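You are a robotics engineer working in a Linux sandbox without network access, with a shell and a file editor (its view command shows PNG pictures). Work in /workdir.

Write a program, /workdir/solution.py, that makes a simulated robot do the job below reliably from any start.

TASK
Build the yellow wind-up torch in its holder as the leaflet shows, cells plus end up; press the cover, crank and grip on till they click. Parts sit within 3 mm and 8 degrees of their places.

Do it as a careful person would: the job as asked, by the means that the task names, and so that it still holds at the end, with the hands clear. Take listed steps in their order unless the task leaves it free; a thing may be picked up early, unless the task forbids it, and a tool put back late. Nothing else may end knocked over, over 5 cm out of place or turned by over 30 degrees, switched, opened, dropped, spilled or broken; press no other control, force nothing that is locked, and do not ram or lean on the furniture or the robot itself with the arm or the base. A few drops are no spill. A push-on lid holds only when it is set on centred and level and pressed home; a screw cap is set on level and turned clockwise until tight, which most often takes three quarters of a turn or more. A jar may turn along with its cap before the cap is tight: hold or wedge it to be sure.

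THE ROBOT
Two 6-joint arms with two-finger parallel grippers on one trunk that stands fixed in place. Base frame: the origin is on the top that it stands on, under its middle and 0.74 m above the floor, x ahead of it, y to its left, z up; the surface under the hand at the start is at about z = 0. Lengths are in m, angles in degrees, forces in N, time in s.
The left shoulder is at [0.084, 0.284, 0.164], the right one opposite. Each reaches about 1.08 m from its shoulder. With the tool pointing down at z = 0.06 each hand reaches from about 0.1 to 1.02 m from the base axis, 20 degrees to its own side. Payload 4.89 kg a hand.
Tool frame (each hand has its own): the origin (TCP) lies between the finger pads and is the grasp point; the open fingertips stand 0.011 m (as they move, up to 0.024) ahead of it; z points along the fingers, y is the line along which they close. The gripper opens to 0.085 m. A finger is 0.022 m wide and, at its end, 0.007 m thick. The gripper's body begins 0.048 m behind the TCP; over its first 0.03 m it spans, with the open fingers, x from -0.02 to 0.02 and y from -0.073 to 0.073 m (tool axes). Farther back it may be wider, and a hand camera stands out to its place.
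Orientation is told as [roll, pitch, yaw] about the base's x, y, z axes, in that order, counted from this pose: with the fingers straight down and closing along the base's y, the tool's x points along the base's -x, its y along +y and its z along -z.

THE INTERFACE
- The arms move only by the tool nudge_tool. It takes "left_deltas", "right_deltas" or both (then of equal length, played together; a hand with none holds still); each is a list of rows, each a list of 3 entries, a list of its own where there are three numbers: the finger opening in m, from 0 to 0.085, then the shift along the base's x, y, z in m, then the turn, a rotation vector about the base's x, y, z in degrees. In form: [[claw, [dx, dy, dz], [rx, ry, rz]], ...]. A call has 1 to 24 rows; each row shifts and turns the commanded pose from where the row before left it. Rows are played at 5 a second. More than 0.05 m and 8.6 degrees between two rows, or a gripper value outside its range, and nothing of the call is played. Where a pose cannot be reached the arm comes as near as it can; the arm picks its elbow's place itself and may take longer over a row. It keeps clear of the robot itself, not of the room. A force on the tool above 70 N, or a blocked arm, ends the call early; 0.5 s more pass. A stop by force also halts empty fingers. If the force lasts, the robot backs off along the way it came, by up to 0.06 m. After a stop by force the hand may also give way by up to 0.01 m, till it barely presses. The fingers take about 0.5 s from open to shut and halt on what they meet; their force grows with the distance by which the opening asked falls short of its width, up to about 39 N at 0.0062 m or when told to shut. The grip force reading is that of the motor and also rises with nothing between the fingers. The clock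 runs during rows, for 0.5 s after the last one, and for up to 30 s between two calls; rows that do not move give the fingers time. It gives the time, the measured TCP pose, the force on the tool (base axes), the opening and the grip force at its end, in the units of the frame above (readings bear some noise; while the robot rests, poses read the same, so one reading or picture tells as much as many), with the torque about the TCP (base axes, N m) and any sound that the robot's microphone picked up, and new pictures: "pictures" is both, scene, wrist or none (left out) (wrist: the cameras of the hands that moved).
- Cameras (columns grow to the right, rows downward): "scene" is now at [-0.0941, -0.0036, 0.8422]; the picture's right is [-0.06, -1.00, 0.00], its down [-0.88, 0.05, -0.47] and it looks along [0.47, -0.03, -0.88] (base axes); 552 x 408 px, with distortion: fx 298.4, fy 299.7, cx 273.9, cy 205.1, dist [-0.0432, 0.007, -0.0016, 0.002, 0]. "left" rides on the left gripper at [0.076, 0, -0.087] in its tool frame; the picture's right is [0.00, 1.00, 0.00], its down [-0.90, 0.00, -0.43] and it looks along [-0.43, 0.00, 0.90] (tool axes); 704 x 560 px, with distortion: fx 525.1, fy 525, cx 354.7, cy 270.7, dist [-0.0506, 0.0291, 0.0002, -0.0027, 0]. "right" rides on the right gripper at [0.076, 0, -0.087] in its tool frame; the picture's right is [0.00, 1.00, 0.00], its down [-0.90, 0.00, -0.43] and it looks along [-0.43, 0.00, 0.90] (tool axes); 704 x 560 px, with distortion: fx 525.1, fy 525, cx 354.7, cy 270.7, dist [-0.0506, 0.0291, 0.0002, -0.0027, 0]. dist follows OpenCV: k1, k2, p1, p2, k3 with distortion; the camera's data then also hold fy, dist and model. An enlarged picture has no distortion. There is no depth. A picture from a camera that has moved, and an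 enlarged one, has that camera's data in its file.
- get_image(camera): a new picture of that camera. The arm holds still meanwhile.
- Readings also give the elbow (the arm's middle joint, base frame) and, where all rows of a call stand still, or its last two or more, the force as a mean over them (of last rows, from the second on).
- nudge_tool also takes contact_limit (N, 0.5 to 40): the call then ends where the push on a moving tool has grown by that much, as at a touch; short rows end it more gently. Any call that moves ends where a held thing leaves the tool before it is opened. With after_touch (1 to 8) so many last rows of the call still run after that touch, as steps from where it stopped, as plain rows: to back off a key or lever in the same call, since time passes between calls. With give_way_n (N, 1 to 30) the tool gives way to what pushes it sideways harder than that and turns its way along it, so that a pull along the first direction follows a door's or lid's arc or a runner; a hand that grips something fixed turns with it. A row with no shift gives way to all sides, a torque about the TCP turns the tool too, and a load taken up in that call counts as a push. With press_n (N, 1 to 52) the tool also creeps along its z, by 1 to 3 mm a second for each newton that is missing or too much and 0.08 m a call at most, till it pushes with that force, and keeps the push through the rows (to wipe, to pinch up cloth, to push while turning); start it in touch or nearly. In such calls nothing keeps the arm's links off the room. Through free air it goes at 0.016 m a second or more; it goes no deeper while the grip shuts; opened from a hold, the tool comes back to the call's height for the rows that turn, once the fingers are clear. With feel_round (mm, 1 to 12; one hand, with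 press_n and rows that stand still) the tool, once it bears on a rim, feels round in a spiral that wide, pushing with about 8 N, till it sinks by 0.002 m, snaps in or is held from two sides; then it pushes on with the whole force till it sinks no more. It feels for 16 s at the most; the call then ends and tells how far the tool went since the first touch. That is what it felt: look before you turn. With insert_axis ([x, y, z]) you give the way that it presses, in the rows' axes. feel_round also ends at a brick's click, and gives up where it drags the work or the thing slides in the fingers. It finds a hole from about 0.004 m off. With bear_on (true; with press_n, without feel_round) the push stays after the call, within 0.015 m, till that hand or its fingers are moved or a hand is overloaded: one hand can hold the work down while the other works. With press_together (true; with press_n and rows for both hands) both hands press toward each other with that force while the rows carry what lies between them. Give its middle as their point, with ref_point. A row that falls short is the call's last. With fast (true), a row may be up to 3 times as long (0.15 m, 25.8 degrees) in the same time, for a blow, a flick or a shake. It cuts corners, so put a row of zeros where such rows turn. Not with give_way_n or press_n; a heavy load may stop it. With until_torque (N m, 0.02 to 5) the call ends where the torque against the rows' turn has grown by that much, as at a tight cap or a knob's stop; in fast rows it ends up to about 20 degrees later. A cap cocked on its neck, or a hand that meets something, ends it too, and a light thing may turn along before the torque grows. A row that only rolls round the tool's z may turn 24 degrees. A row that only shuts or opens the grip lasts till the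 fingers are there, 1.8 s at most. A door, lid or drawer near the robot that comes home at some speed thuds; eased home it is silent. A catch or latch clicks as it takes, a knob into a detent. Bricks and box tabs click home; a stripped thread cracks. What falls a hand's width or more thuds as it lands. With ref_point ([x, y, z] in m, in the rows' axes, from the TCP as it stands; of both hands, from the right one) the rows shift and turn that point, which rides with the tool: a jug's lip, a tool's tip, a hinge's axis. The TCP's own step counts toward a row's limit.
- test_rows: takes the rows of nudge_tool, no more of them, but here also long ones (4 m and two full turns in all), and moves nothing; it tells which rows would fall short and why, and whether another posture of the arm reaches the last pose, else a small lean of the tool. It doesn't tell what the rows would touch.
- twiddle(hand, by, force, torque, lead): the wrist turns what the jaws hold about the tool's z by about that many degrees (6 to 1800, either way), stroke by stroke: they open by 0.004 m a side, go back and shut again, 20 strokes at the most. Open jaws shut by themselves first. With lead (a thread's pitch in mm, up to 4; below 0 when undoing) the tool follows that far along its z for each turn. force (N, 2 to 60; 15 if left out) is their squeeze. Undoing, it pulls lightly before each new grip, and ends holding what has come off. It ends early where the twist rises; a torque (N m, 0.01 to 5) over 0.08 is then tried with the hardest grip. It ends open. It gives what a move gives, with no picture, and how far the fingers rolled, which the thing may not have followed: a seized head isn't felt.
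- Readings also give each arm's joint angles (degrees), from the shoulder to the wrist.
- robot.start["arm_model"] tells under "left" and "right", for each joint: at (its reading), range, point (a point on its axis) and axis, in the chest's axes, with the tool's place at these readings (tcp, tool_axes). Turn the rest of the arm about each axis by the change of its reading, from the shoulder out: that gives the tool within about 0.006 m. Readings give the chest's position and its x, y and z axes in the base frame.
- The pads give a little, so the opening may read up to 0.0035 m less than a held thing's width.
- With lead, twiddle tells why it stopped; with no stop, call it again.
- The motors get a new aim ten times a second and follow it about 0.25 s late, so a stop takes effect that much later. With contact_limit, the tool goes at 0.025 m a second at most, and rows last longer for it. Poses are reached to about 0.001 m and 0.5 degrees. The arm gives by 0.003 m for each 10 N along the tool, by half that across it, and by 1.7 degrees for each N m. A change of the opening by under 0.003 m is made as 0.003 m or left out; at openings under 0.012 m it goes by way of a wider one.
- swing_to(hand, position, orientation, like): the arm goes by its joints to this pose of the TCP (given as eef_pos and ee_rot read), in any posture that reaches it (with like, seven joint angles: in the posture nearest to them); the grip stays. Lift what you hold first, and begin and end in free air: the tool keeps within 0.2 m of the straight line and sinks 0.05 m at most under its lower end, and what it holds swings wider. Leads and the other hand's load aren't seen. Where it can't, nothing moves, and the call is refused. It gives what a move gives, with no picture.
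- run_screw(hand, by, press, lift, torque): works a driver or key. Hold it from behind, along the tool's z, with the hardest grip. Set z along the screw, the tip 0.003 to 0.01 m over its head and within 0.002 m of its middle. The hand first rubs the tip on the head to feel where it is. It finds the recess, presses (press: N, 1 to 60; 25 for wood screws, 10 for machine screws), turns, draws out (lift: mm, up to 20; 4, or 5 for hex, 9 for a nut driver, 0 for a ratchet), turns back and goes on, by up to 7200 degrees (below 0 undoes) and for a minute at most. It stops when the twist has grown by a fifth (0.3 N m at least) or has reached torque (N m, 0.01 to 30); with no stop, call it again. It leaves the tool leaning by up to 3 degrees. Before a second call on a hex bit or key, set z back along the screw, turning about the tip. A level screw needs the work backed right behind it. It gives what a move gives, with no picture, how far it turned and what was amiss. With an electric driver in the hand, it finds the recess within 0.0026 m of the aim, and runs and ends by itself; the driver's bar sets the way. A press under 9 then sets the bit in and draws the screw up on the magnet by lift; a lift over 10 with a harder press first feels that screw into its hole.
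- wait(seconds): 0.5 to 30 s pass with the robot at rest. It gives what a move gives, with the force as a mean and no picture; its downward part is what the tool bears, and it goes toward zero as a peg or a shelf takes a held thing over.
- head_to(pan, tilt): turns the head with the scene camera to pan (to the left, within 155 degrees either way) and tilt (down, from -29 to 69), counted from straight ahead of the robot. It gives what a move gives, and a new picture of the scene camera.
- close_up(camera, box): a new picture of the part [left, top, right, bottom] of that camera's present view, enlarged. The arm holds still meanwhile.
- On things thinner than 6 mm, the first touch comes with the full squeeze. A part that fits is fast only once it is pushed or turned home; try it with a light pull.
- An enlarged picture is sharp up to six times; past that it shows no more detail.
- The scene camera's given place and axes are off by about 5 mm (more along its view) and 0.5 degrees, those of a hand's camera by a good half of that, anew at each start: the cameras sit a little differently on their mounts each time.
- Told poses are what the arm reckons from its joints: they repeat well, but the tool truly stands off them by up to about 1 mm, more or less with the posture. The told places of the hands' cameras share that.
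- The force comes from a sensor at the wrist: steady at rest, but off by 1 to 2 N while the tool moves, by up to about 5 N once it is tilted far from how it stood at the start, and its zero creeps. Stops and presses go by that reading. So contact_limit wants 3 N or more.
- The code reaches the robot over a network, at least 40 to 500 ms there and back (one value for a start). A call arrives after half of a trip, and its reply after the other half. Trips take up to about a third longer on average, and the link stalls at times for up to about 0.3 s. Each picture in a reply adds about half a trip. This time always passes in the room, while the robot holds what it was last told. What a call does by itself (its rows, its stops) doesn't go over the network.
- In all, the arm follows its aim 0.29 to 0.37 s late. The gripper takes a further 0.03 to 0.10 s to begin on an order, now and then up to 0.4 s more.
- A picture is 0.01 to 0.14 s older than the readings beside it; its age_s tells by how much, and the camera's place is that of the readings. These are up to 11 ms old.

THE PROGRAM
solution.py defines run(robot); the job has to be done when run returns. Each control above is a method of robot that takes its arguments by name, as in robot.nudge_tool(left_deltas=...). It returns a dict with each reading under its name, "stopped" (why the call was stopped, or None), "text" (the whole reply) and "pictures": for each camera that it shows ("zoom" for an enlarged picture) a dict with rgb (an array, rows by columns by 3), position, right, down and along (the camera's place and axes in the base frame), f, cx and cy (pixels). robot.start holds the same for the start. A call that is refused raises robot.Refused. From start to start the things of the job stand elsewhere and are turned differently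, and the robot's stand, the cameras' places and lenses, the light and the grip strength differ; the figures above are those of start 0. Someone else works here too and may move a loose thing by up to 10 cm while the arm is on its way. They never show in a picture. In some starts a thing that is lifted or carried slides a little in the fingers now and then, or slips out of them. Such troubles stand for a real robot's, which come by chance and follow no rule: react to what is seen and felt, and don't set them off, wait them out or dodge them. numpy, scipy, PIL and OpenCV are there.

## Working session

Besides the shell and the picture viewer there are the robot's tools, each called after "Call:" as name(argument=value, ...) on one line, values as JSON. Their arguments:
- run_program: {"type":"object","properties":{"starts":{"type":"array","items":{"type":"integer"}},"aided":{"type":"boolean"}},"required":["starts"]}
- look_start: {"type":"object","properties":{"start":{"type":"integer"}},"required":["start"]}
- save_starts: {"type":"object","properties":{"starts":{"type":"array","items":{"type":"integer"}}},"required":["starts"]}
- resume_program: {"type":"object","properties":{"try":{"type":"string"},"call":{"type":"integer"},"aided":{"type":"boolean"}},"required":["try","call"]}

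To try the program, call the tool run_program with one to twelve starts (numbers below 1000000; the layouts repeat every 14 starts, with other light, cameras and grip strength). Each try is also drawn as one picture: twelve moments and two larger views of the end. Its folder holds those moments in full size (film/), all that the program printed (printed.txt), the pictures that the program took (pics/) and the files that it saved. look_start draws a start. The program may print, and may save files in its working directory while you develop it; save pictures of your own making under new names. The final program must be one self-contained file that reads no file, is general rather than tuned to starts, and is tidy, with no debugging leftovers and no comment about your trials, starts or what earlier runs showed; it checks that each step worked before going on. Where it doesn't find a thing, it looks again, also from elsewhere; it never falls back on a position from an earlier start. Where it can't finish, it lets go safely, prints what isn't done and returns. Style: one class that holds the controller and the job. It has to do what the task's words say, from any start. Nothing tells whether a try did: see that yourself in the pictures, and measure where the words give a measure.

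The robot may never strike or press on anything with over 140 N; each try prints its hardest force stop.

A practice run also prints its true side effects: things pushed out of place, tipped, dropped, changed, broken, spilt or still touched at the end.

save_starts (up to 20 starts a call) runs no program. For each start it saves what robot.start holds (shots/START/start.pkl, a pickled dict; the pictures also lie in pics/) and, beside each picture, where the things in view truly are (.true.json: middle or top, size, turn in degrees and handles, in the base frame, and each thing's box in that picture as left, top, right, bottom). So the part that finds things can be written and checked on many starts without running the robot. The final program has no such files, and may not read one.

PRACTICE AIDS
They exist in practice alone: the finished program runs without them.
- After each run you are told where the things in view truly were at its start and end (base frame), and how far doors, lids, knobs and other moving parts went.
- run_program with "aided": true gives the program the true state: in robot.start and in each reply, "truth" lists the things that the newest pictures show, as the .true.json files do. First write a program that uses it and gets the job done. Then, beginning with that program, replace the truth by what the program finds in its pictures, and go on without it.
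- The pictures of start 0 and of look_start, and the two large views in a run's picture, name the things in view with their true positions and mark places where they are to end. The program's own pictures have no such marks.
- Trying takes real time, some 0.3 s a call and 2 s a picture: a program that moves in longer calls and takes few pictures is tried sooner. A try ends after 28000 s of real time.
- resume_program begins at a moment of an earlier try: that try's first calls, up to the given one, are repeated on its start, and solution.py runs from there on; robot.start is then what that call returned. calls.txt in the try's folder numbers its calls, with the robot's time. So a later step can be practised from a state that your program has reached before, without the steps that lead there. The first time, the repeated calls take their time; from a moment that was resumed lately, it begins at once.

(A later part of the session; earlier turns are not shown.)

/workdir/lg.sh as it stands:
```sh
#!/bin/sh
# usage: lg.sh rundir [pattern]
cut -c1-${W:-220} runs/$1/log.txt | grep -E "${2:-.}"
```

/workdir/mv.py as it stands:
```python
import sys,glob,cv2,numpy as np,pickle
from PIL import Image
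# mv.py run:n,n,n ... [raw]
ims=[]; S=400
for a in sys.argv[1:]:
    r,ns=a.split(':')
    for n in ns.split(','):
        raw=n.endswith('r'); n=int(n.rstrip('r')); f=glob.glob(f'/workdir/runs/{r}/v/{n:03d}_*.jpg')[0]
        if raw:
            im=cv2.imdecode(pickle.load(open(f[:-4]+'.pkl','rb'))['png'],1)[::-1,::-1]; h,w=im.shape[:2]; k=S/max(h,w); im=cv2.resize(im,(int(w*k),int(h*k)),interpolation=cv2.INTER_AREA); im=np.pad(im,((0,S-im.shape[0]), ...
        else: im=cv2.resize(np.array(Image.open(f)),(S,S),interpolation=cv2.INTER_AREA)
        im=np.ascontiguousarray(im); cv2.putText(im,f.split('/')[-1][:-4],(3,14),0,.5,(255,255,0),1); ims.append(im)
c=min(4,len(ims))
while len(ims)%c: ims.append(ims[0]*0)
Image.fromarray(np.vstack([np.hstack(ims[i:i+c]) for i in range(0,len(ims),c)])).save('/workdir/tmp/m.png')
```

```bash
cd /workdir; for s in 14 18 21 31 33 34 35 36 38 39 40; do echo "--- $s: $(grep -c test_rows runs/020_start$s/log.txt) rejections, $(tail -1 runs/020_start$s/log.txt | cut -c1-40)"; W=130 ./lg.sh 020_start$s "LOST|NOT SEC|take failed|put down|fell short|pressed False|MISSING \['" | head -12; grep " slide " runs/020_start$s/log.txt | awk '$3>0.3' | head; done
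```

```text
--- 14: 65 rejections, 715 real time 920 cpu 154 {'swing_to': (
395   slide 0.4 [ 0.03  0.03 -0.63] [-0.02 -1.37 -0.18]
532   slide 0.37 [-0.07  0.12 -0.34] [ 0.29  0.05 -0.04]
--- 18: 1 rejections, 398 real time 501 cpu 62 {'swing_to': (2
--- 21: 1 rejections, 1183 real time 1257 cpu 300 {'swing_to':
126   slide 2.44 [-0.05  0.38 -2.45] [ 3.27  0.02 -0.06]
--- 31: 1 rejections, 762 real time 951 cpu 77 {'swing_to': (3
453   slide 0.32 [-0.83 -0.   -1.52] [-0.09 -0.6   0.06]
--- 33: 1 rejections, 919 real time 1098 cpu 84 {'swing_to': (
754   slide 0.69 [-0.06  0.85  0.53] [ 0.12  0.14 -0.29]
--- 34: 1 rejections, 251 real time 383 cpu 42 {'swing_to': (1
242 LOST dynamo 0.0 [177.6 63.1 51.7 y71.6 t0.1]
251   33 stock MISSING ['dynamo'] cover [274.3 -201.4 -0.0 y-94.4 t0.0] board [-14.5 -145.4 4.0 y88.4 t0.0] lens [-15.6 -185.5 4.0
--- 35: 1 rejections, 257 real time 368 cpu 48 {'swing_to': (2
242 NOT SECURE cell 2
257   25 stock MISSING ['cell 2'] cover [33.6 147.4 0.0 y70.4 t0.0] board [254.8 54.5 4.0 y54.7 t0.0] lens [278.0 87.4 4.0 y54.9 t
--- 36: 1 rejections, 907 real time 1105 cpu 85 {'swing_to': (
499   slide 0.34 [ 0.55 -0.   -0.04] [ 0.02 -1.55 -0.01]
818   slide 0.78 [-0.37  0.61  1.02] [ 2.35  0.33 -0.05]
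--- 38: 1 rejections, 1110 real time 1431 cpu 138 {'swing_to':
771 put down crank [270.0 -14.0 0.0 y45.0 t0.0] 0.12
883 put down crank [270.0 -14.0 0.0 y135.0 t0.0] 0.23
1002 put down crank [270.0 -14.0 0.0 y135.0 t0.0] 0.23
1099 NOT SECURE crank
488   slide 0.42 [ 0.86 -0.08 -0.36] [-0.22 -1.36 -0.12]
500   slide 0.42 [-0.72  0.15  0.19] [0.39 1.33 0.03]
733   slide 0.96 [-1.25  0.5  -0.15] [ 3.07 -1.12  0.63]
736   slide 0.6 [1.91 0.11 1.71] [ 0.28 -1.02 -1.39]
755   slide 0.31 [1.05 0.37 1.11] [ 1.93 -1.29 -1.48]
769   slide 0.33 [0.74 0.06 0.12] [ 0.24 -0.18 -1.31]
777   slide 0.46 [-0.35  0.62 -0.47] [ 1.22  0.1  -0.93]
1077   slide 0.33 [ 0.01 -0.2  -0.08] [-1.14 -0.1  -0.09]
--- 39: 65 rejections, 920 real time 1127 cpu 164 {'swing_to': 
650   slide 0.61 [0.43 0.02 0.05] [-0.02  0.61 -0.5 ]
--- 40: 1 rejections, 1292 real time 1364 cpu 176 {'swing_to':
663 LOST cover 0.0 [194.5 -126.2 61.0 y-90.6 t0.2]
708 take failed [0.6 0.6 -0.2 y0.2 t0.3] [ 0.4  0.2 -0.1]
848 take failed [-0.0 -0.1 -0.5 y-0.1 t0.2] [0.7 0.3 1.3]
494   slide 0.36 [ 0.29  0.02 -0.25] [ 0.01 -1.23  0.06]
```

```bash
cd /workdir; W=190 ./lg.sh 020_start14 | sed -n '/== crank/,$p' | grep -vE "take_up|pads|mount" | head -24;  W=190 ./lg.sh 020_start14 "== crank" | tail -12; W=190 ./lg.sh 020_start39 "== crank"
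```

```text
562 == crank ('left', False) cost 15.94 seating True [30.0 10.9 33.3 y-90.0 t42.0] [169.2 -9.0 47.0 y-90.0 t0.0]
590 travel failed no path [   177.52    -31.49     90.        0.    90000.   178718.1 ]
612   test_rows 14 left hand would fall short: row 13, 14 (row 13: the arm would meet the robot's body; short by 0.017 m and 0.0 degrees; no clear posture reaches the la
612   test_rows 14 left hand would fall short: row 13, 14 (row 13: the arm would meet the robot's body; short by 0.017 m and 0.0 degrees; no clear posture reaches the la
612   test_rows 14 left hand would fall short: row 13, 14 (row 13: the arm would meet the robot's body; short by 0.017 m and 0.0 degrees; no clear posture reaches the la
612   test_rows 14 left hand would fall short: row 13, 14 (row 13: the arm would meet the robot's body; short by 0.017 m and 0.0 degrees; no clear posture reaches the la
612 travel failed no path [    98.27   -285.29     83.3  -35826.39  66428.81 -28983.  ]
612 == crank ('left', False) cost 14.15 seating True [30.0 10.9 33.3 y90.0 t42.0] [169.1 -9.5 47.0 y-89.8 t0.0]
612   test_rows 14 left hand would fall short: row 13 (row 13: the arm would meet the robot's body; short by 0.017 m and 0.0 degrees; no clear posture reaches the last p
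612   test_rows 14 left hand would fall short: row 13 (row 13: the arm would meet the robot's body; short by 0.017 m and 0.0 degrees; no clear posture reaches the last p
612   test_rows 14 left hand would fall short: row 13 (row 13: the arm would meet the robot's body; short by 0.017 m and 0.0 degrees; no clear posture reaches the last p
612   test_rows 14 left hand would fall short: row 13 (row 13: the arm would meet the robot's body; short by 0.017 m and 0.0 degrees; no clear posture reaches the last p
612 travel failed no path [    98.27   -285.29     83.3  -35826.39  66428.81 151017.  ]
612 == crank ('left', False) cost 21.97 seating True [30.0 10.9 33.3 y-90.0 t42.0] [169.1 -9.5 47.0 y-89.8 t0.0]
612   test_rows 14 left hand would fall short: row 13, 14 (row 13: the arm would meet the robot's body; short by 0.017 m and 0.0 degrees; no clear posture reaches the la
612   test_rows 14 left hand would fall short: row 13, 14 (row 13: the arm would meet the robot's body; short by 0.017 m and 0.0 degrees; no clear posture reaches the la
612   test_rows 14 left hand would fall short: row 13, 14 (row 13: the arm would meet the robot's body; short by 0.017 m and 0.0 degrees; no clear posture reaches the la
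612   test_rows 14 left hand would fall short: row 13, 14 (row 13: the arm would meet the robot's body; short by 0.017 m and 0.0 degrees; no clear posture reaches the la
612 travel failed no path [    98.27   -285.29     83.3  -35826.39  66428.81 -28983.  ]
612 == crank ('left', False) cost 22.19 seating True [30.0 10.9 33.3 y90.0 t42.0] [169.1 -9.5 47.0 y-89.8 t0.0]
612   test_rows 14 left hand would fall short: row 13 (row 13: the arm would meet the robot's body; short by 0.017 m and 0.0 degrees; no clear posture reaches the last p
612   test_rows 14 left hand would fall short: row 13 (row 13: the arm would meet the robot's body; short by 0.017 m and 0.0 degrees; no clear posture reaches the last p
612   test_rows 14 left hand would fall short: row 13 (row 13: the arm would meet the robot's body; short by 0.017 m and 0.0 degrees; no clear posture reaches the last p
612   test_rows 14 left hand would fall short: row 13 (row 13: the arm would meet the robot's body; short by 0.017 m and 0.0 degrees; no clear posture reaches the last p
612 == crank ('left', False) cost 30.01 seating True [30.0 10.9 33.3 y-90.0 t42.0] [169.1 -9.5 47.0 y-89.8 t0.0]
612 == crank ('left', False) cost 30.23 seating True [30.0 10.9 33.3 y90.0 t42.0] [169.1 -9.5 47.0 y-89.8 t0.0]
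612 == crank ('left', False) cost 38.05 seating True [30.0 10.9 33.3 y-90.0 t42.0] [169.1 -9.5 47.0 y-89.8 t0.0]
612 == crank ('left', False) cost 38.26 seating True [30.0 10.9 33.3 y90.0 t42.0] [169.1 -9.5 47.0 y-89.8 t0.0]
612 == crank ('left', False) cost 46.08 seating True [30.0 10.9 33.3 y-90.0 t42.0] [169.1 -9.5 47.0 y-89.8 t0.0]
612 == crank ('left', False) cost 46.3 seating True [30.0 10.9 33.3 y90.0 t42.0] [169.1 -9.5 47.0 y-89.8 t0.0]
612 == crank ('left', False) cost 54.12 seating True [30.0 10.9 33.3 y-90.0 t42.0] [169.1 -9.5 47.0 y-89.8 t0.0]
612 == crank ('left', False) cost 54.34 seating True [30.0 10.9 33.3 y90.0 t42.0] [169.1 -9.5 47.0 y-89.8 t0.0]
612 == crank ('left', False) cost 62.15 seating True [30.0 10.9 33.3 y-90.0 t42.0] [169.1 -9.5 47.0 y-89.8 t0.0]
612 == crank ('left', False) cost 62.37 seating True [30.0 10.9 33.3 y90.0 t42.0] [169.1 -9.5 47.0 y-89.8 t0.0]
612 == crank ('left', False) cost 70.19 seating True [30.0 10.9 33.3 y-90.0 t42.0] [169.1 -9.5 47.0 y-89.8 t0.0]
612 == crank ('left', False) cost 70.41 seating True [30.0 10.9 33.3 y90.0 t42.0] [169.1 -9.5 47.0 y-89.8 t0.0]
732 == crank ('left', False) cost 13.91 seating True [31.0 5.9 34.4 y-100.0 t30.0] [169.5 -9.1 47.0 y-90.4 t0.0]
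759 == crank ('left', False) cost 12.24 seating True [31.9 10.8 33.3 y80.0 t42.0] [169.5 -9.1 47.0 y-90.4 t0.0]
759 == crank ('left', False) cost 13.93 seating True [28.1 10.8 33.3 y-80.0 t42.0] [169.5 -9.1 47.0 y-90.4 t0.0]
759 == crank ('left', False) cost 14.1 seating True [35.5 9.5 33.3 y60.0 t42.0] [169.5 -9.1 47.0 y-90.4 t0.0]
759 == crank ('left', False) cost 14.73 seating True [28.1 10.8 33.3 y100.0 t42.0] [169.5 -9.1 47.0 y-90.4 t0.0]
759 == crank ('right', False) cost 15.05 seating True [33.7 10.3 33.3 y70.0 t42.0] [169.5 -9.1 47.0 y-90.4 t0.0]
810 == crank ('right', False) cost 14.35 seating True [33.7 10.3 33.3 y-110.0 t42.0] [169.5 -9.1 47.0 y-90.4 t0.0]
810 == crank ('left', False) cost 17.09 seating True [33.7 10.3 33.3 y-110.0 t42.0] [169.5 -9.1 47.0 y-90.4 t0.0]
839 == crank ('left', False) cost 17.55 seating True [30.0 10.9 33.3 y-90.0 t42.0] [169.5 -9.1 47.0 y-90.4 t0.0]
839 == crank ('left', False) cost 17.87 seating True [35.5 9.5 33.3 y-120.0 t42.0] [169.5 -9.1 47.0 y-90.4 t0.0]
839 == crank ('left', False) cost 18.15 seating True [33.7 10.3 33.3 y70.0 t42.0] [169.5 -9.1 47.0 y-90.4 t0.0]
839 == crank ('left', False) cost 19.22 seating True [30.0 10.9 33.3 y90.0 t42.0] [169.5 -9.1 47.0 y-90.4 t0.0]
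839 == crank ('left', False) cost 19.81 seating True [30.0 6.0 34.4 y-90.0 t30.0] [169.5 -9.1 47.0 y-90.4 t0.0]
839 == crank ('left', False) cost 22.25 seating True [32.1 5.6 34.4 y-110.0 t30.0] [169.5 -9.1 47.0 y-90.4 t0.0]
839 == crank ('right', False) cost 22.89 seating True [35.5 9.5 33.3 y-120.0 t42.0] [169.5 -9.1 47.0 y-90.4 t0.0]
904 == crank ('right', False) cost 21.12 seating True [33.7 10.3 33.3 y70.0 t42.0] [169.5 -9.1 47.0 y-90.4 t0.0]
```

```bash
cd /workdir; W=190 ./lg.sh 020_start18 "==|stock"; W=170 ./lg.sh 020_start21 | sed -n '/== cell 3/,$p' | grep -E "==|travel|fit cell" | head -14;  W=170 ./lg.sh 020_start35 | sed -n '/== cell 2/,$p' | cut -c1-150
```

```text
81   6 stock MISSING [] cover [43.0 187.0 0.0 y83.7 t0.0] case [27.9 -144.8 0.0 y107.9 t0.0] board [309.4 138.3 0.0 y-76.2 t0.0] lens [300.0 177.4 0.0 y-76.6 t0.0] rest [11.9 -111.0 0.0 y-70
81 == case ('right', False) cost 27.47 seating False [-18.0 0.0 22.0 y0.0 t0.0] [310.0 -120.0 0.0 y90.0 t0.0]
150 == case ('left', False) cost 11.55 seating True [18.1 -0.0 24.5 y180.0 t20.0] [135.4 12.8 8.0 y90.0 t0.0]
262 == cell 1 ('left', False) cost 7.33 seating True [1.6 0.6 35.8 y20.0 t20.0] [118.7 37.0 11.0 y90.0 t0.0]
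322 == cell 2 ('right', False) cost 9.25 seating True [0.0 0.0 33.5 y40.0 t0.0] [151.6 36.5 11.0 y89.9 t0.0]
244 == cell 3 ('right', True) cost 15.57 seating True [3.9 -4.6 35.7 y130.0 t30.0] [134.8 37.7 11.0 y89.8 t0.0]
279   25 fit cell 3 score 0.30 [-29.0 -93.6 -0.0 y0.0 t0.0]
299 == cell 3 ('right', True) cost 15.58 seating True [3.9 -4.6 35.7 y130.0 t30.0] [134.8 37.7 11.0 y89.8 t0.0]
338   27 fit cell 3 score 0.29 [-29.3 -93.8 -0.0 y0.0 t0.0]
357 == cell 3 ('right', True) cost 15.58 seating True [3.9 -4.6 35.7 y130.0 t30.0] [134.8 37.7 11.0 y89.8 t0.0]
397   29 fit cell 3 score 0.30 [-29.0 -93.7 -0.0 y0.0 t0.0]
417 == cell 3 ('right', True) cost 15.59 seating True [3.9 -4.6 35.7 y130.0 t30.0] [134.8 37.7 11.0 y89.8 t0.0]
456   31 fit cell 3 score 0.29 [-28.9 -94.0 -0.0 y0.0 t0.0]
475 == cell 3 ('right', True) cost 15.58 seating True [3.9 -4.6 35.7 y130.0 t30.0] [134.8 37.7 11.0 y89.8 t0.0]
515   33 fit cell 3 score 0.29 [-28.9 -93.6 -0.0 y-0.0 t0.0]
534 == cell 3 ('right', True) cost 15.58 seating True [3.9 -4.6 35.7 y130.0 t30.0] [134.8 37.7 11.0 y89.8 t0.0]
574   35 fit cell 3 score 0.30 [-28.9 -93.8 -0.0 y0.0 t0.0]
593 == cell 3 ('right', True) cost 15.58 seating True [3.9 -4.6 35.7 y130.0 t30.0] [134.8 37.7 11.0 y89.8 t0.0]
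632   37 fit cell 3 score 0.29 [-28.7 -93.7 -0.0 y0.0 t0.0]
207 == cell 2 ('right', True) cost 8.9 seating True [0.0 0.0 33.5 y-140.0 t0.0] [151.9 36.7 11.0 y90.0 t0.0]
213   19 fit cell 2 score 0.70 [211.9 -108.3 0.0 y-0.0 t0.0]
220 width 14.0 [0.1 0.1 0.7]
220   20 take cell 2 score 0.70 [211.8 -109.0 0.0 y0.0 t0.0]
220   in hand [0.0 -0.1 -33.7 y139.8 t0.4] bias [0.6 0.6 1.0 y-0.0 t0.8]
226   21 place cell 2 score 0.57 [152.8 37.4 51.9 y19.8 t0.9]
226   slide 0.22 [-0.15 -0.45  0.03] [-1.64  0.58  0.01]
226   22 place case score 0.58 [135.8 11.3 8.0 y90.0 t0.0]
226   host alone [0.0 -0.0 -0.0 y0.0 t0.0] 0.66
226   room [4.1 4.1] [1.57]
234   near [-0.2 0.0 9.2 y-70.3 t0.4]
237   low [0.2 -0.3 -0.1 y-70.3 t0.4] [ 0.  -0.7  4. ]
238   23 place cell 2 score 0.51 [152.9 36.9 12.0 y19.7 t1.0]
238   slide 0.03 [-0.01  0.04  0.13] [-0.09  0.21  0.01]
238   offset [0.3 -0.3 -0.1 y-70.3 t0.4] [ 0.1 -0.6  2.8]
242   24 secure cell 2 score 0.29 [153.2 38.0 11.0 y90.0 t0.0]
242   inspect [2.2 -0.9 -0.0 y0.0 t0.0]
242 NOT SECURE cell 2
257   25 stock MISSING ['cell 2'] cover [33.6 147.4 0.0 y70.4 t0.0] board [254.8 54.5 4.0 y54.7 t0.0] lens [278.0 87.4 4.0 y54.9 t0.0] rest [265.8 70.
257 real time 368 cpu 48 {'swing_to': (20, 31), 'head_to': (2, 4), 'close_up': (44, 39), 'test_rows': (19, 25), 'nudge_tool': (62, 151), 'wait': (15, 
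```

```bash
cd /workdir; python mv.py 020_start21:25,25r 020_start35:24,24r 020_start18:6 020_start34:33 020_start21:24,26; W=600 ./lg.sh 020_start18 "stock"
```

```text
81   6 stock MISSING [] cover [43.0 187.0 0.0 y83.7 t0.0] case [27.9 -144.8 0.0 y107.9 t0.0] board [309.4 138.3 0.0 y-76.2 t0.0] lens [300.0 177.4 0.0 y-76.6 t0.0] rest [11.9 -111.0 0.0 y-70.0 t0.0] red gear [313.7 -246.2 0.0 y-0.0 t0.0] blue gear [313.2 -2.0 0.0 y0.0 t0.0] white gear [185.6 -256.3 -0.0 y-0.0 t0.0] crank [311.8 225.1 0.0 y135.6 t0.0] reflector [234.9 242.2 0.0 y71.2 t0.0] dynamo [265.6 -28.6 -0.0 y-0.0 t0.0] grip [115.1 213.8 0.0 y-0.0 t0.0] button [210.5 94.1 0.0 y-0.0 t0.0] cell 1 [208.3 -127.6 0.0 y0.0 t0.0] cell 2 [172.5 -162.6 -0.0 y0.0 t0.0] cell 3 [321.8 133.3 0.0 y0.0 
```

View /workdir/tmp/m.png

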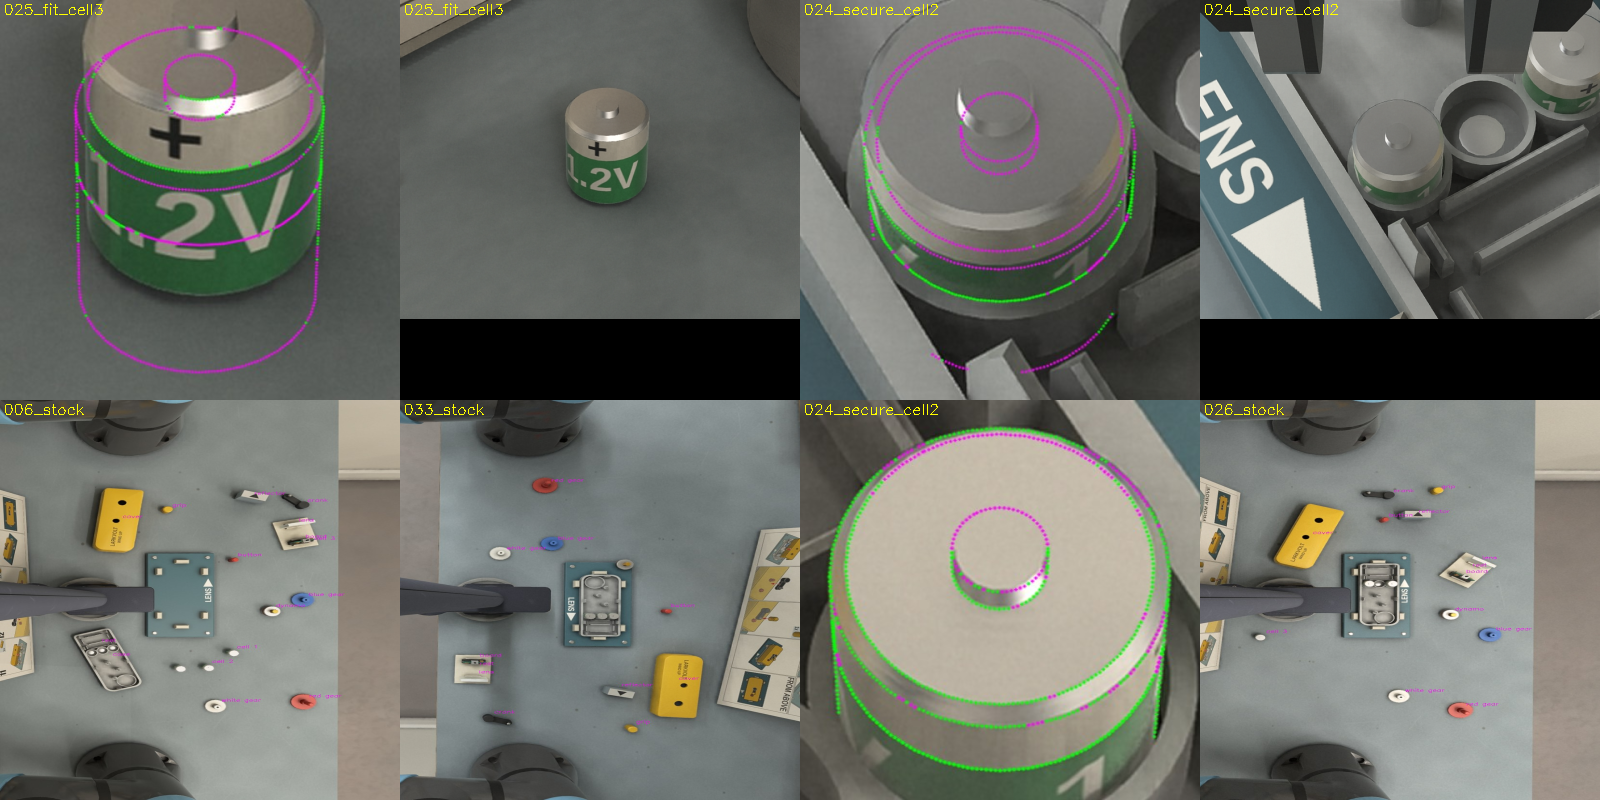

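```bash
cd /workdir; W=150 ./lg.sh 020_start38 | sed -n '/== crank/,$p' | head -60;  W=150 ./lg.sh 020_start38 | tail -22
```

```text
700 == crank ('left', False) cost 6.17 seating True [30.0 0.0 32.1 y-50.0 t0.0] [168.8 -9.1 47.0 y-89.9 t0.0]
706   91 fit crank score 0.79 [-15.6 -263.8 0.0 y-17.2 t0.0]
714 width 4.9 [-0.5 -0.3  0.1]
714   92 take crank score 0.70 [-15.5 -263.9 0.0 y-17.6 t0.0]
714   in hand [-19.0 -23.1 -32.5 y49.9 t0.1] bias [-0.1 0.3 0.6 y-0.0 t0.2]
721   93 place crank score 0.62 [168.1 -9.2 67.4 y-90.1 t0.2]
721   slide 0.07 [ 0.07 -0.01 -0.08] [ 0.03 -0.   -0.24]
721   94 place red gear score 0.51 [169.5 -9.4 30.0 y-89.7 t0.0]
721   host alone [-0.8 2.3 -0.0 y-0.0 t0.0] 0.46
721   95 place red gear score 0.46 [171.8 -8.5 30.0 y-89.7 t0.0]
721   room [57.8  66.01] [4.89]
730   near [0.1 -0.2 10.8 y-0.2 t0.5]
733 heard None stopped stopped in row 11 (left hand): the force on the tool changed by as much as was asked; the commanded pose now lies on the row's 
733   low [0.5 0.1 5.2 y-0.2 t0.5] [-0.5 -0.6  1.9]
733   96 place crank score 0.47 [170.9 -8.5 52.6 y-89.2 t3.7]
733   slide 0.96 [-1.25  0.5  -0.15] [ 3.07 -1.12  0.63]
733   offset [-0.0 -1.2 5.0 y0.5 t3.7] [-0.5 -0.6  1.9]
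736   97 place crank score 0.64 [172.7 -7.8 69.9 y-90.5 t4.4]
736   slide 0.6 [1.91 0.11 1.71] [ 0.28 -1.02 -1.39]
736   98 place red gear score 0.51 [172.0 -9.0 30.0 y-89.7 t0.0]
736   host alone [-0.4 0.2 0.0 y0.0 t0.0] 0.59
736   99 place red gear score 0.59 [172.2 -8.6 30.0 y-89.7 t0.0]
736   room [60.33 68.15] [5.99]
740   near [0.1 -0.1 11.1 y0.3 t0.2]
742 heard None stopped stopped in row 8 (left hand): the force on the tool changed by as much as was asked; the commanded pose now lies on the row's l
742   low [-0.1 -0.3 6.9 y0.3 t0.3] [-0.9  0.5  0.7]
742   100 place crank score 0.65 [172.6 -8.1 55.5 y-89.8 t2.1]
742   slide 0.28 [0.35 0.34 1.03] [ 1.73 -0.56 -0.37]
742   offset [-0.1 -0.3 6.9 y0.3 t0.3] [-0.9  0.5  0.7]
745   101 place crank score 0.65 [173.0 -8.6 68.6 y-90.1 t1.7]
745   slide 0.21 [0.63 0.21 0.59] [ 0.94 -1.18 -0.67]
745   102 place red gear score 0.49 [172.4 -8.1 30.0 y-89.6 t0.0]
745   host alone [-0.2 0.4 -0.0 y-0.0 t0.0] 0.49
745   103 place red gear score 0.49 [172.8 -7.9 30.0 y-89.6 t0.0]
745   room [60.15 67.99] [5.93]
753   near [0.8 -1.0 11.4 y0.2 t0.7]
755 heard None stopped stopped in row 8 (left hand): the force on the tool changed by as much as was asked; the commanded pose now lies on the row's l
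755   low [0.7 -0.5 6.6 y0.2 t0.7] [-0.7  0.1  0.9]
755   104 place crank score 0.65 [173.6 -8.1 55.3 y-90.9 t2.9]
755   slide 0.31 [1.05 0.37 1.11] [ 1.93 -1.29 -1.48]
755   offset [0.3 0.5 7.7 y-1.3 t3.0] [-0.7  0.1  0.9]
759   105 place crank score 0.65 [174.1 -7.8 69.2 y-91.3 t2.7]
759   slide 0.27 [ 0.33 -0.11 -0.37] [-0.6  -0.55 -0.48]
759   106 place red gear score 0.51 [172.7 -8.0 30.0 y-89.6 t0.0]
759   host alone [-0.1 -0.0 -0.0 y-0.0 t0.0] 0.52
759   107 place red gear score 0.52 [172.7 -8.0 30.0 y-89.6 t0.0]
759   room [61.93 69.65] [6.7]
767   near [-0.9 0.7 10.7 y-0.2 t0.5]
769 heard None stopped stopped in row 7 (left hand): the force on the tool changed by as much as was asked; the commanded pose now lies on the row's l
769   low [-0.6 1.2 7.7 y-0.2 t0.5] [-0.6  0.6  0.5]
769   108 place crank score 0.63 [174.9 -7.2 55.4 y-91.1 t0.7]
769   slide 0.33 [0.74 0.06 0.12] [ 0.24 -0.18 -1.31]
769   offset [-0.7 1.9 7.8 y-1.5 t0.8] [-0.6  0.6  0.5]
771 put down crank [270.0 -14.0 0.0 y45.0 t0.0] 0.12
777   109 place crank score 0.69 [270.2 -13.3 67.7 y44.2 t1.6]
777   slide 0.46 [-0.35  0.62 -0.47] [ 1.22  0.1  -0.93]
777   room [ 93.56 111.35] [10.]
785   near [0.2 -0.1 2.8 y0.2 t0.7]
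787 heard None stopped stopped in row 6 (left hand): the force on the tool changed by as much as was asked; the commanded pose now lies on the row's l
787   low [0.1 -0.1 0.0 y0.2 t0.7] [-0.1  0.3  0.7]
1065   host alone [-1.4 -2.4 0.0 y-0.0 t0.0] 0.46
1065   159 place red gear score 0.46 [169.6 -6.5 30.0 y-90.4 t0.0]
1065   room [41.42 50.78] [3.83]
1074   near [0.1 -0.0 12.6 y0.1 t1.3]
1077 heard None stopped stopped in row 13 (right hand): the force on the tool changed by as much as was asked; the commanded pose now lies on the row'
1077   low [0.9 -0.2 1.1 y-0.0 t1.2] [ 0.2 -0.7  1.2]
1077   160 place crank score 0.71 [169.4 -7.4 48.4 y-90.6 t1.7]
1077   slide 0.33 [ 0.01 -0.2  -0.08] [-1.14 -0.1  -0.09]
1077   offset [1.1 -0.1 1.0 y-0.1 t1.9] [ 0.2 -0.7  1.2]
1090 heard None stopped stopped in row 15 (right hand): the force on the tool changed by as much as was asked; the commanded pose now lies on the row'
1090   press 1.94 [-0.2  0.6  2. ] 1
1091   press 1.54 [-0.4  0.9  5.5] 1
1092   press 1.14 [-0.5  1.  10.7] 1
1093   press 1.04 [-0.3  0.8 12.9] 1
1094 heard snap stopped None
1094   press -0.16 [-1.4  0.9 16.3] 2
1097 pressed True
1099   161 secure crank score 0.71 [169.8 -9.8 47.0 y-91.7 t0.0]
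1099   inspect [3.2 0.2 -0.0 y-1.3 t0.0]
1099 NOT SECURE crank
1110   162 stock MISSING [] rest [33.8 -191.9 -0.0 y58.0 t0.0] crank [463.3 402.1 0.0 y91.5 t0.0] grip [280.7 -283.8 -0.0 y0.0 t0.0]
1110 real time 1431 cpu 138 {'swing_to': (34, 49), 'head_to': (2, 3), 'close_up': (167, 150), 'test_rows': (88, 52), 'nudge_tool': (426, 888), 'wait':
```

```bash
cd /workdir; W=150 ./lg.sh 020_start40 | sed -n '/LOST/,$p' | head -22; W=150 ./lg.sh 020_start21 | sed -n '/== case/,/== cell/p'
```

```text
663 LOST cover 0.0 [194.5 -126.2 61.0 y-90.6 t0.2]
672   91 stock MISSING [] cover [201.3 -181.0 -0.0 y-97.0 t0.0] rest [51.4 -173.6 -0.0 y-89.7 t0.0] crank [74.4 -261.0 0.0 y-31.8 t0.0] grip [134.9 -2
672 == cover ('left', False) cost 2.42 seating True [0.0 0.0 27.5 y0.0 t0.0] [164.8 -11.2 19.0 y-90.2 t0.0]
689   92 prepare case score 0.68 [164.8 -11.8 8.0 y-90.2 t0.0]
689   host alone [-0.1 0.0 0.0 y0.0 t0.0] 0.73
694   93 fit cover score 0.45 [199.2 -178.2 0.0 y-95.0 t0.0]
706 width 56.4 [ 0.3  0.4 -0.3]
706   94 take cover score 0.28 [200.6 -182.9 0.0 y-96.8 t0.0]
708 take failed [0.6 0.6 -0.2 y0.2 t0.3] [ 0.4  0.2 -0.1]
720   95 stock MISSING [] cover [200.9 -180.9 0.0 y-96.7 t0.0] rest [51.4 -173.6 -0.0 y-89.7 t0.0] crank [74.4 -261.0 0.0 y-31.9 t0.0] grip [135.0 -27
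720 == cover ('right', True) cost 3.94 seating True [0.0 0.0 27.5 y0.0 t0.0] [164.9 -11.6 19.0 y-90.1 t0.0]
743   96 prepare case score 0.59 [165.3 -12.1 8.0 y-89.9 t0.0]
743   host alone [-0.1 -0.0 0.0 y0.0 t0.0] 0.58
748   97 fit cover score 0.38 [198.9 -180.6 -0.0 y-94.4 t0.0]
764   98 stock MISSING [] cover [200.9 -180.9 0.0 y-96.7 t0.0] rest [51.5 -173.6 -0.0 y-89.7 t0.0] crank [74.4 -261.0 0.0 y-32.0 t0.0] grip [135.0 -27
764 == cover ('right', True) cost 3.93 seating True [0.0 0.0 27.5 y0.0 t0.0] [165.3 -12.0 19.0 y-89.9 t0.0]
788   99 prepare case score 0.62 [165.2 -12.1 8.0 y-90.0 t0.0]
788   host alone [-0.0 -0.1 0.0 y-0.0 t0.0] 0.59
792   100 fit cover score 0.38 [198.9 -180.6 -0.0 y-94.5 t0.0]
808   101 stock MISSING [] cover [200.9 -180.9 -0.0 y-96.7 t0.0] rest [51.5 -173.6 -0.0 y-89.7 t0.0] crank [74.4 -261.0 0.0 y-32.0 t0.0] grip [135.0 -
808 == cover ('right', True) cost 3.93 seating True [0.0 0.0 27.5 y0.0 t0.0] [165.2 -12.0 19.0 y-90.0 t0.0]
831   102 prepare case score 0.62 [165.3 -12.3 8.0 y-90.0 t0.0]
59 == case ('right', False) cost 17.49 seating True [33.9 0.0 23.6 y0.0 t10.0] [134.8 12.7 8.0 y90.0 t0.0]
86   7 prepare holder score 0.78 [134.7 10.1 -0.0 y90.0 t0.0]
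86   host alone [0.0 0.0 -0.0 y0.0 t0.0] 0.78
98   8 fit case score 0.77 [27.3 -251.1 -0.0 y78.1 t0.0]
111 width 55.9 [0.  0.4 0.2]
111   9 take case score 0.68 [27.0 -251.5 -0.0 y78.3 t0.0]
111   in hand [-29.7 0.0 -28.9 y-0.0 t9.9] bias [0.1 -0.0 -0.3 y0.0 t0.1]
126   10 place case score 0.64 [134.0 14.3 38.9 y89.8 t3.6]
126   slide 2.44 [-0.05  0.38 -2.45] [ 3.27  0.02 -0.06]
126   room [-0.36 -0.36] [2.35]
133   near [0.6 0.4 11.3 y-0.2 t0.3]
137 heard None stopped stopped in row 14 (right hand): the force on the tool changed by as much as was asked; the commanded pose now lies on the row's
137   low [0.4 0.4 0.2 y-0.1 t0.1] [0.6 0.5 0.4]
137   11 place case score 0.68 [134.2 13.0 7.9 y89.9 t0.2]
137   slide 0.06 [ 0.02 -0.01  0.06] [-0.04 -0.07  0.01]
137   offset [0.4 0.4 0.2 y-0.1 t0.1] [0.6 0.5 0.4]
142   12 secure case score 0.71 [134.4 13.1 8.0 y89.9 t0.0]
142   inspect [0.5 0.2 -0.0 y-0.1 t0.0]
142 == cell 1 ('right', False) cost 7.12 seating True [0.0 1.7 35.8 y90.0 t20.0] [118.3 37.1 11.0 y90.0 t0.0]
```

```bash
cd /workdir && ls && wc -l src/*.py
```

```text
__pycache__
ba.py
build.sh
dev.py
devsol.sh
dv.py
final.py
fitdev.py
geo.py
kin.py
lg.sh
main.py
mont.py
mv.py
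pics
runs
shots
solution.py
src
start0
sv.py
tmp
vm.py
   63 src/10_head.py
  188 src/20_arm.py
  113 src/30_shapes.py
  156 src/35_parts.py
  259 src/40_vision.py
  102 src/45_survey.py
  286 src/60_motion.py
  175 src/70_seeing.py
  367 src/80_job.py
 1709 total
```

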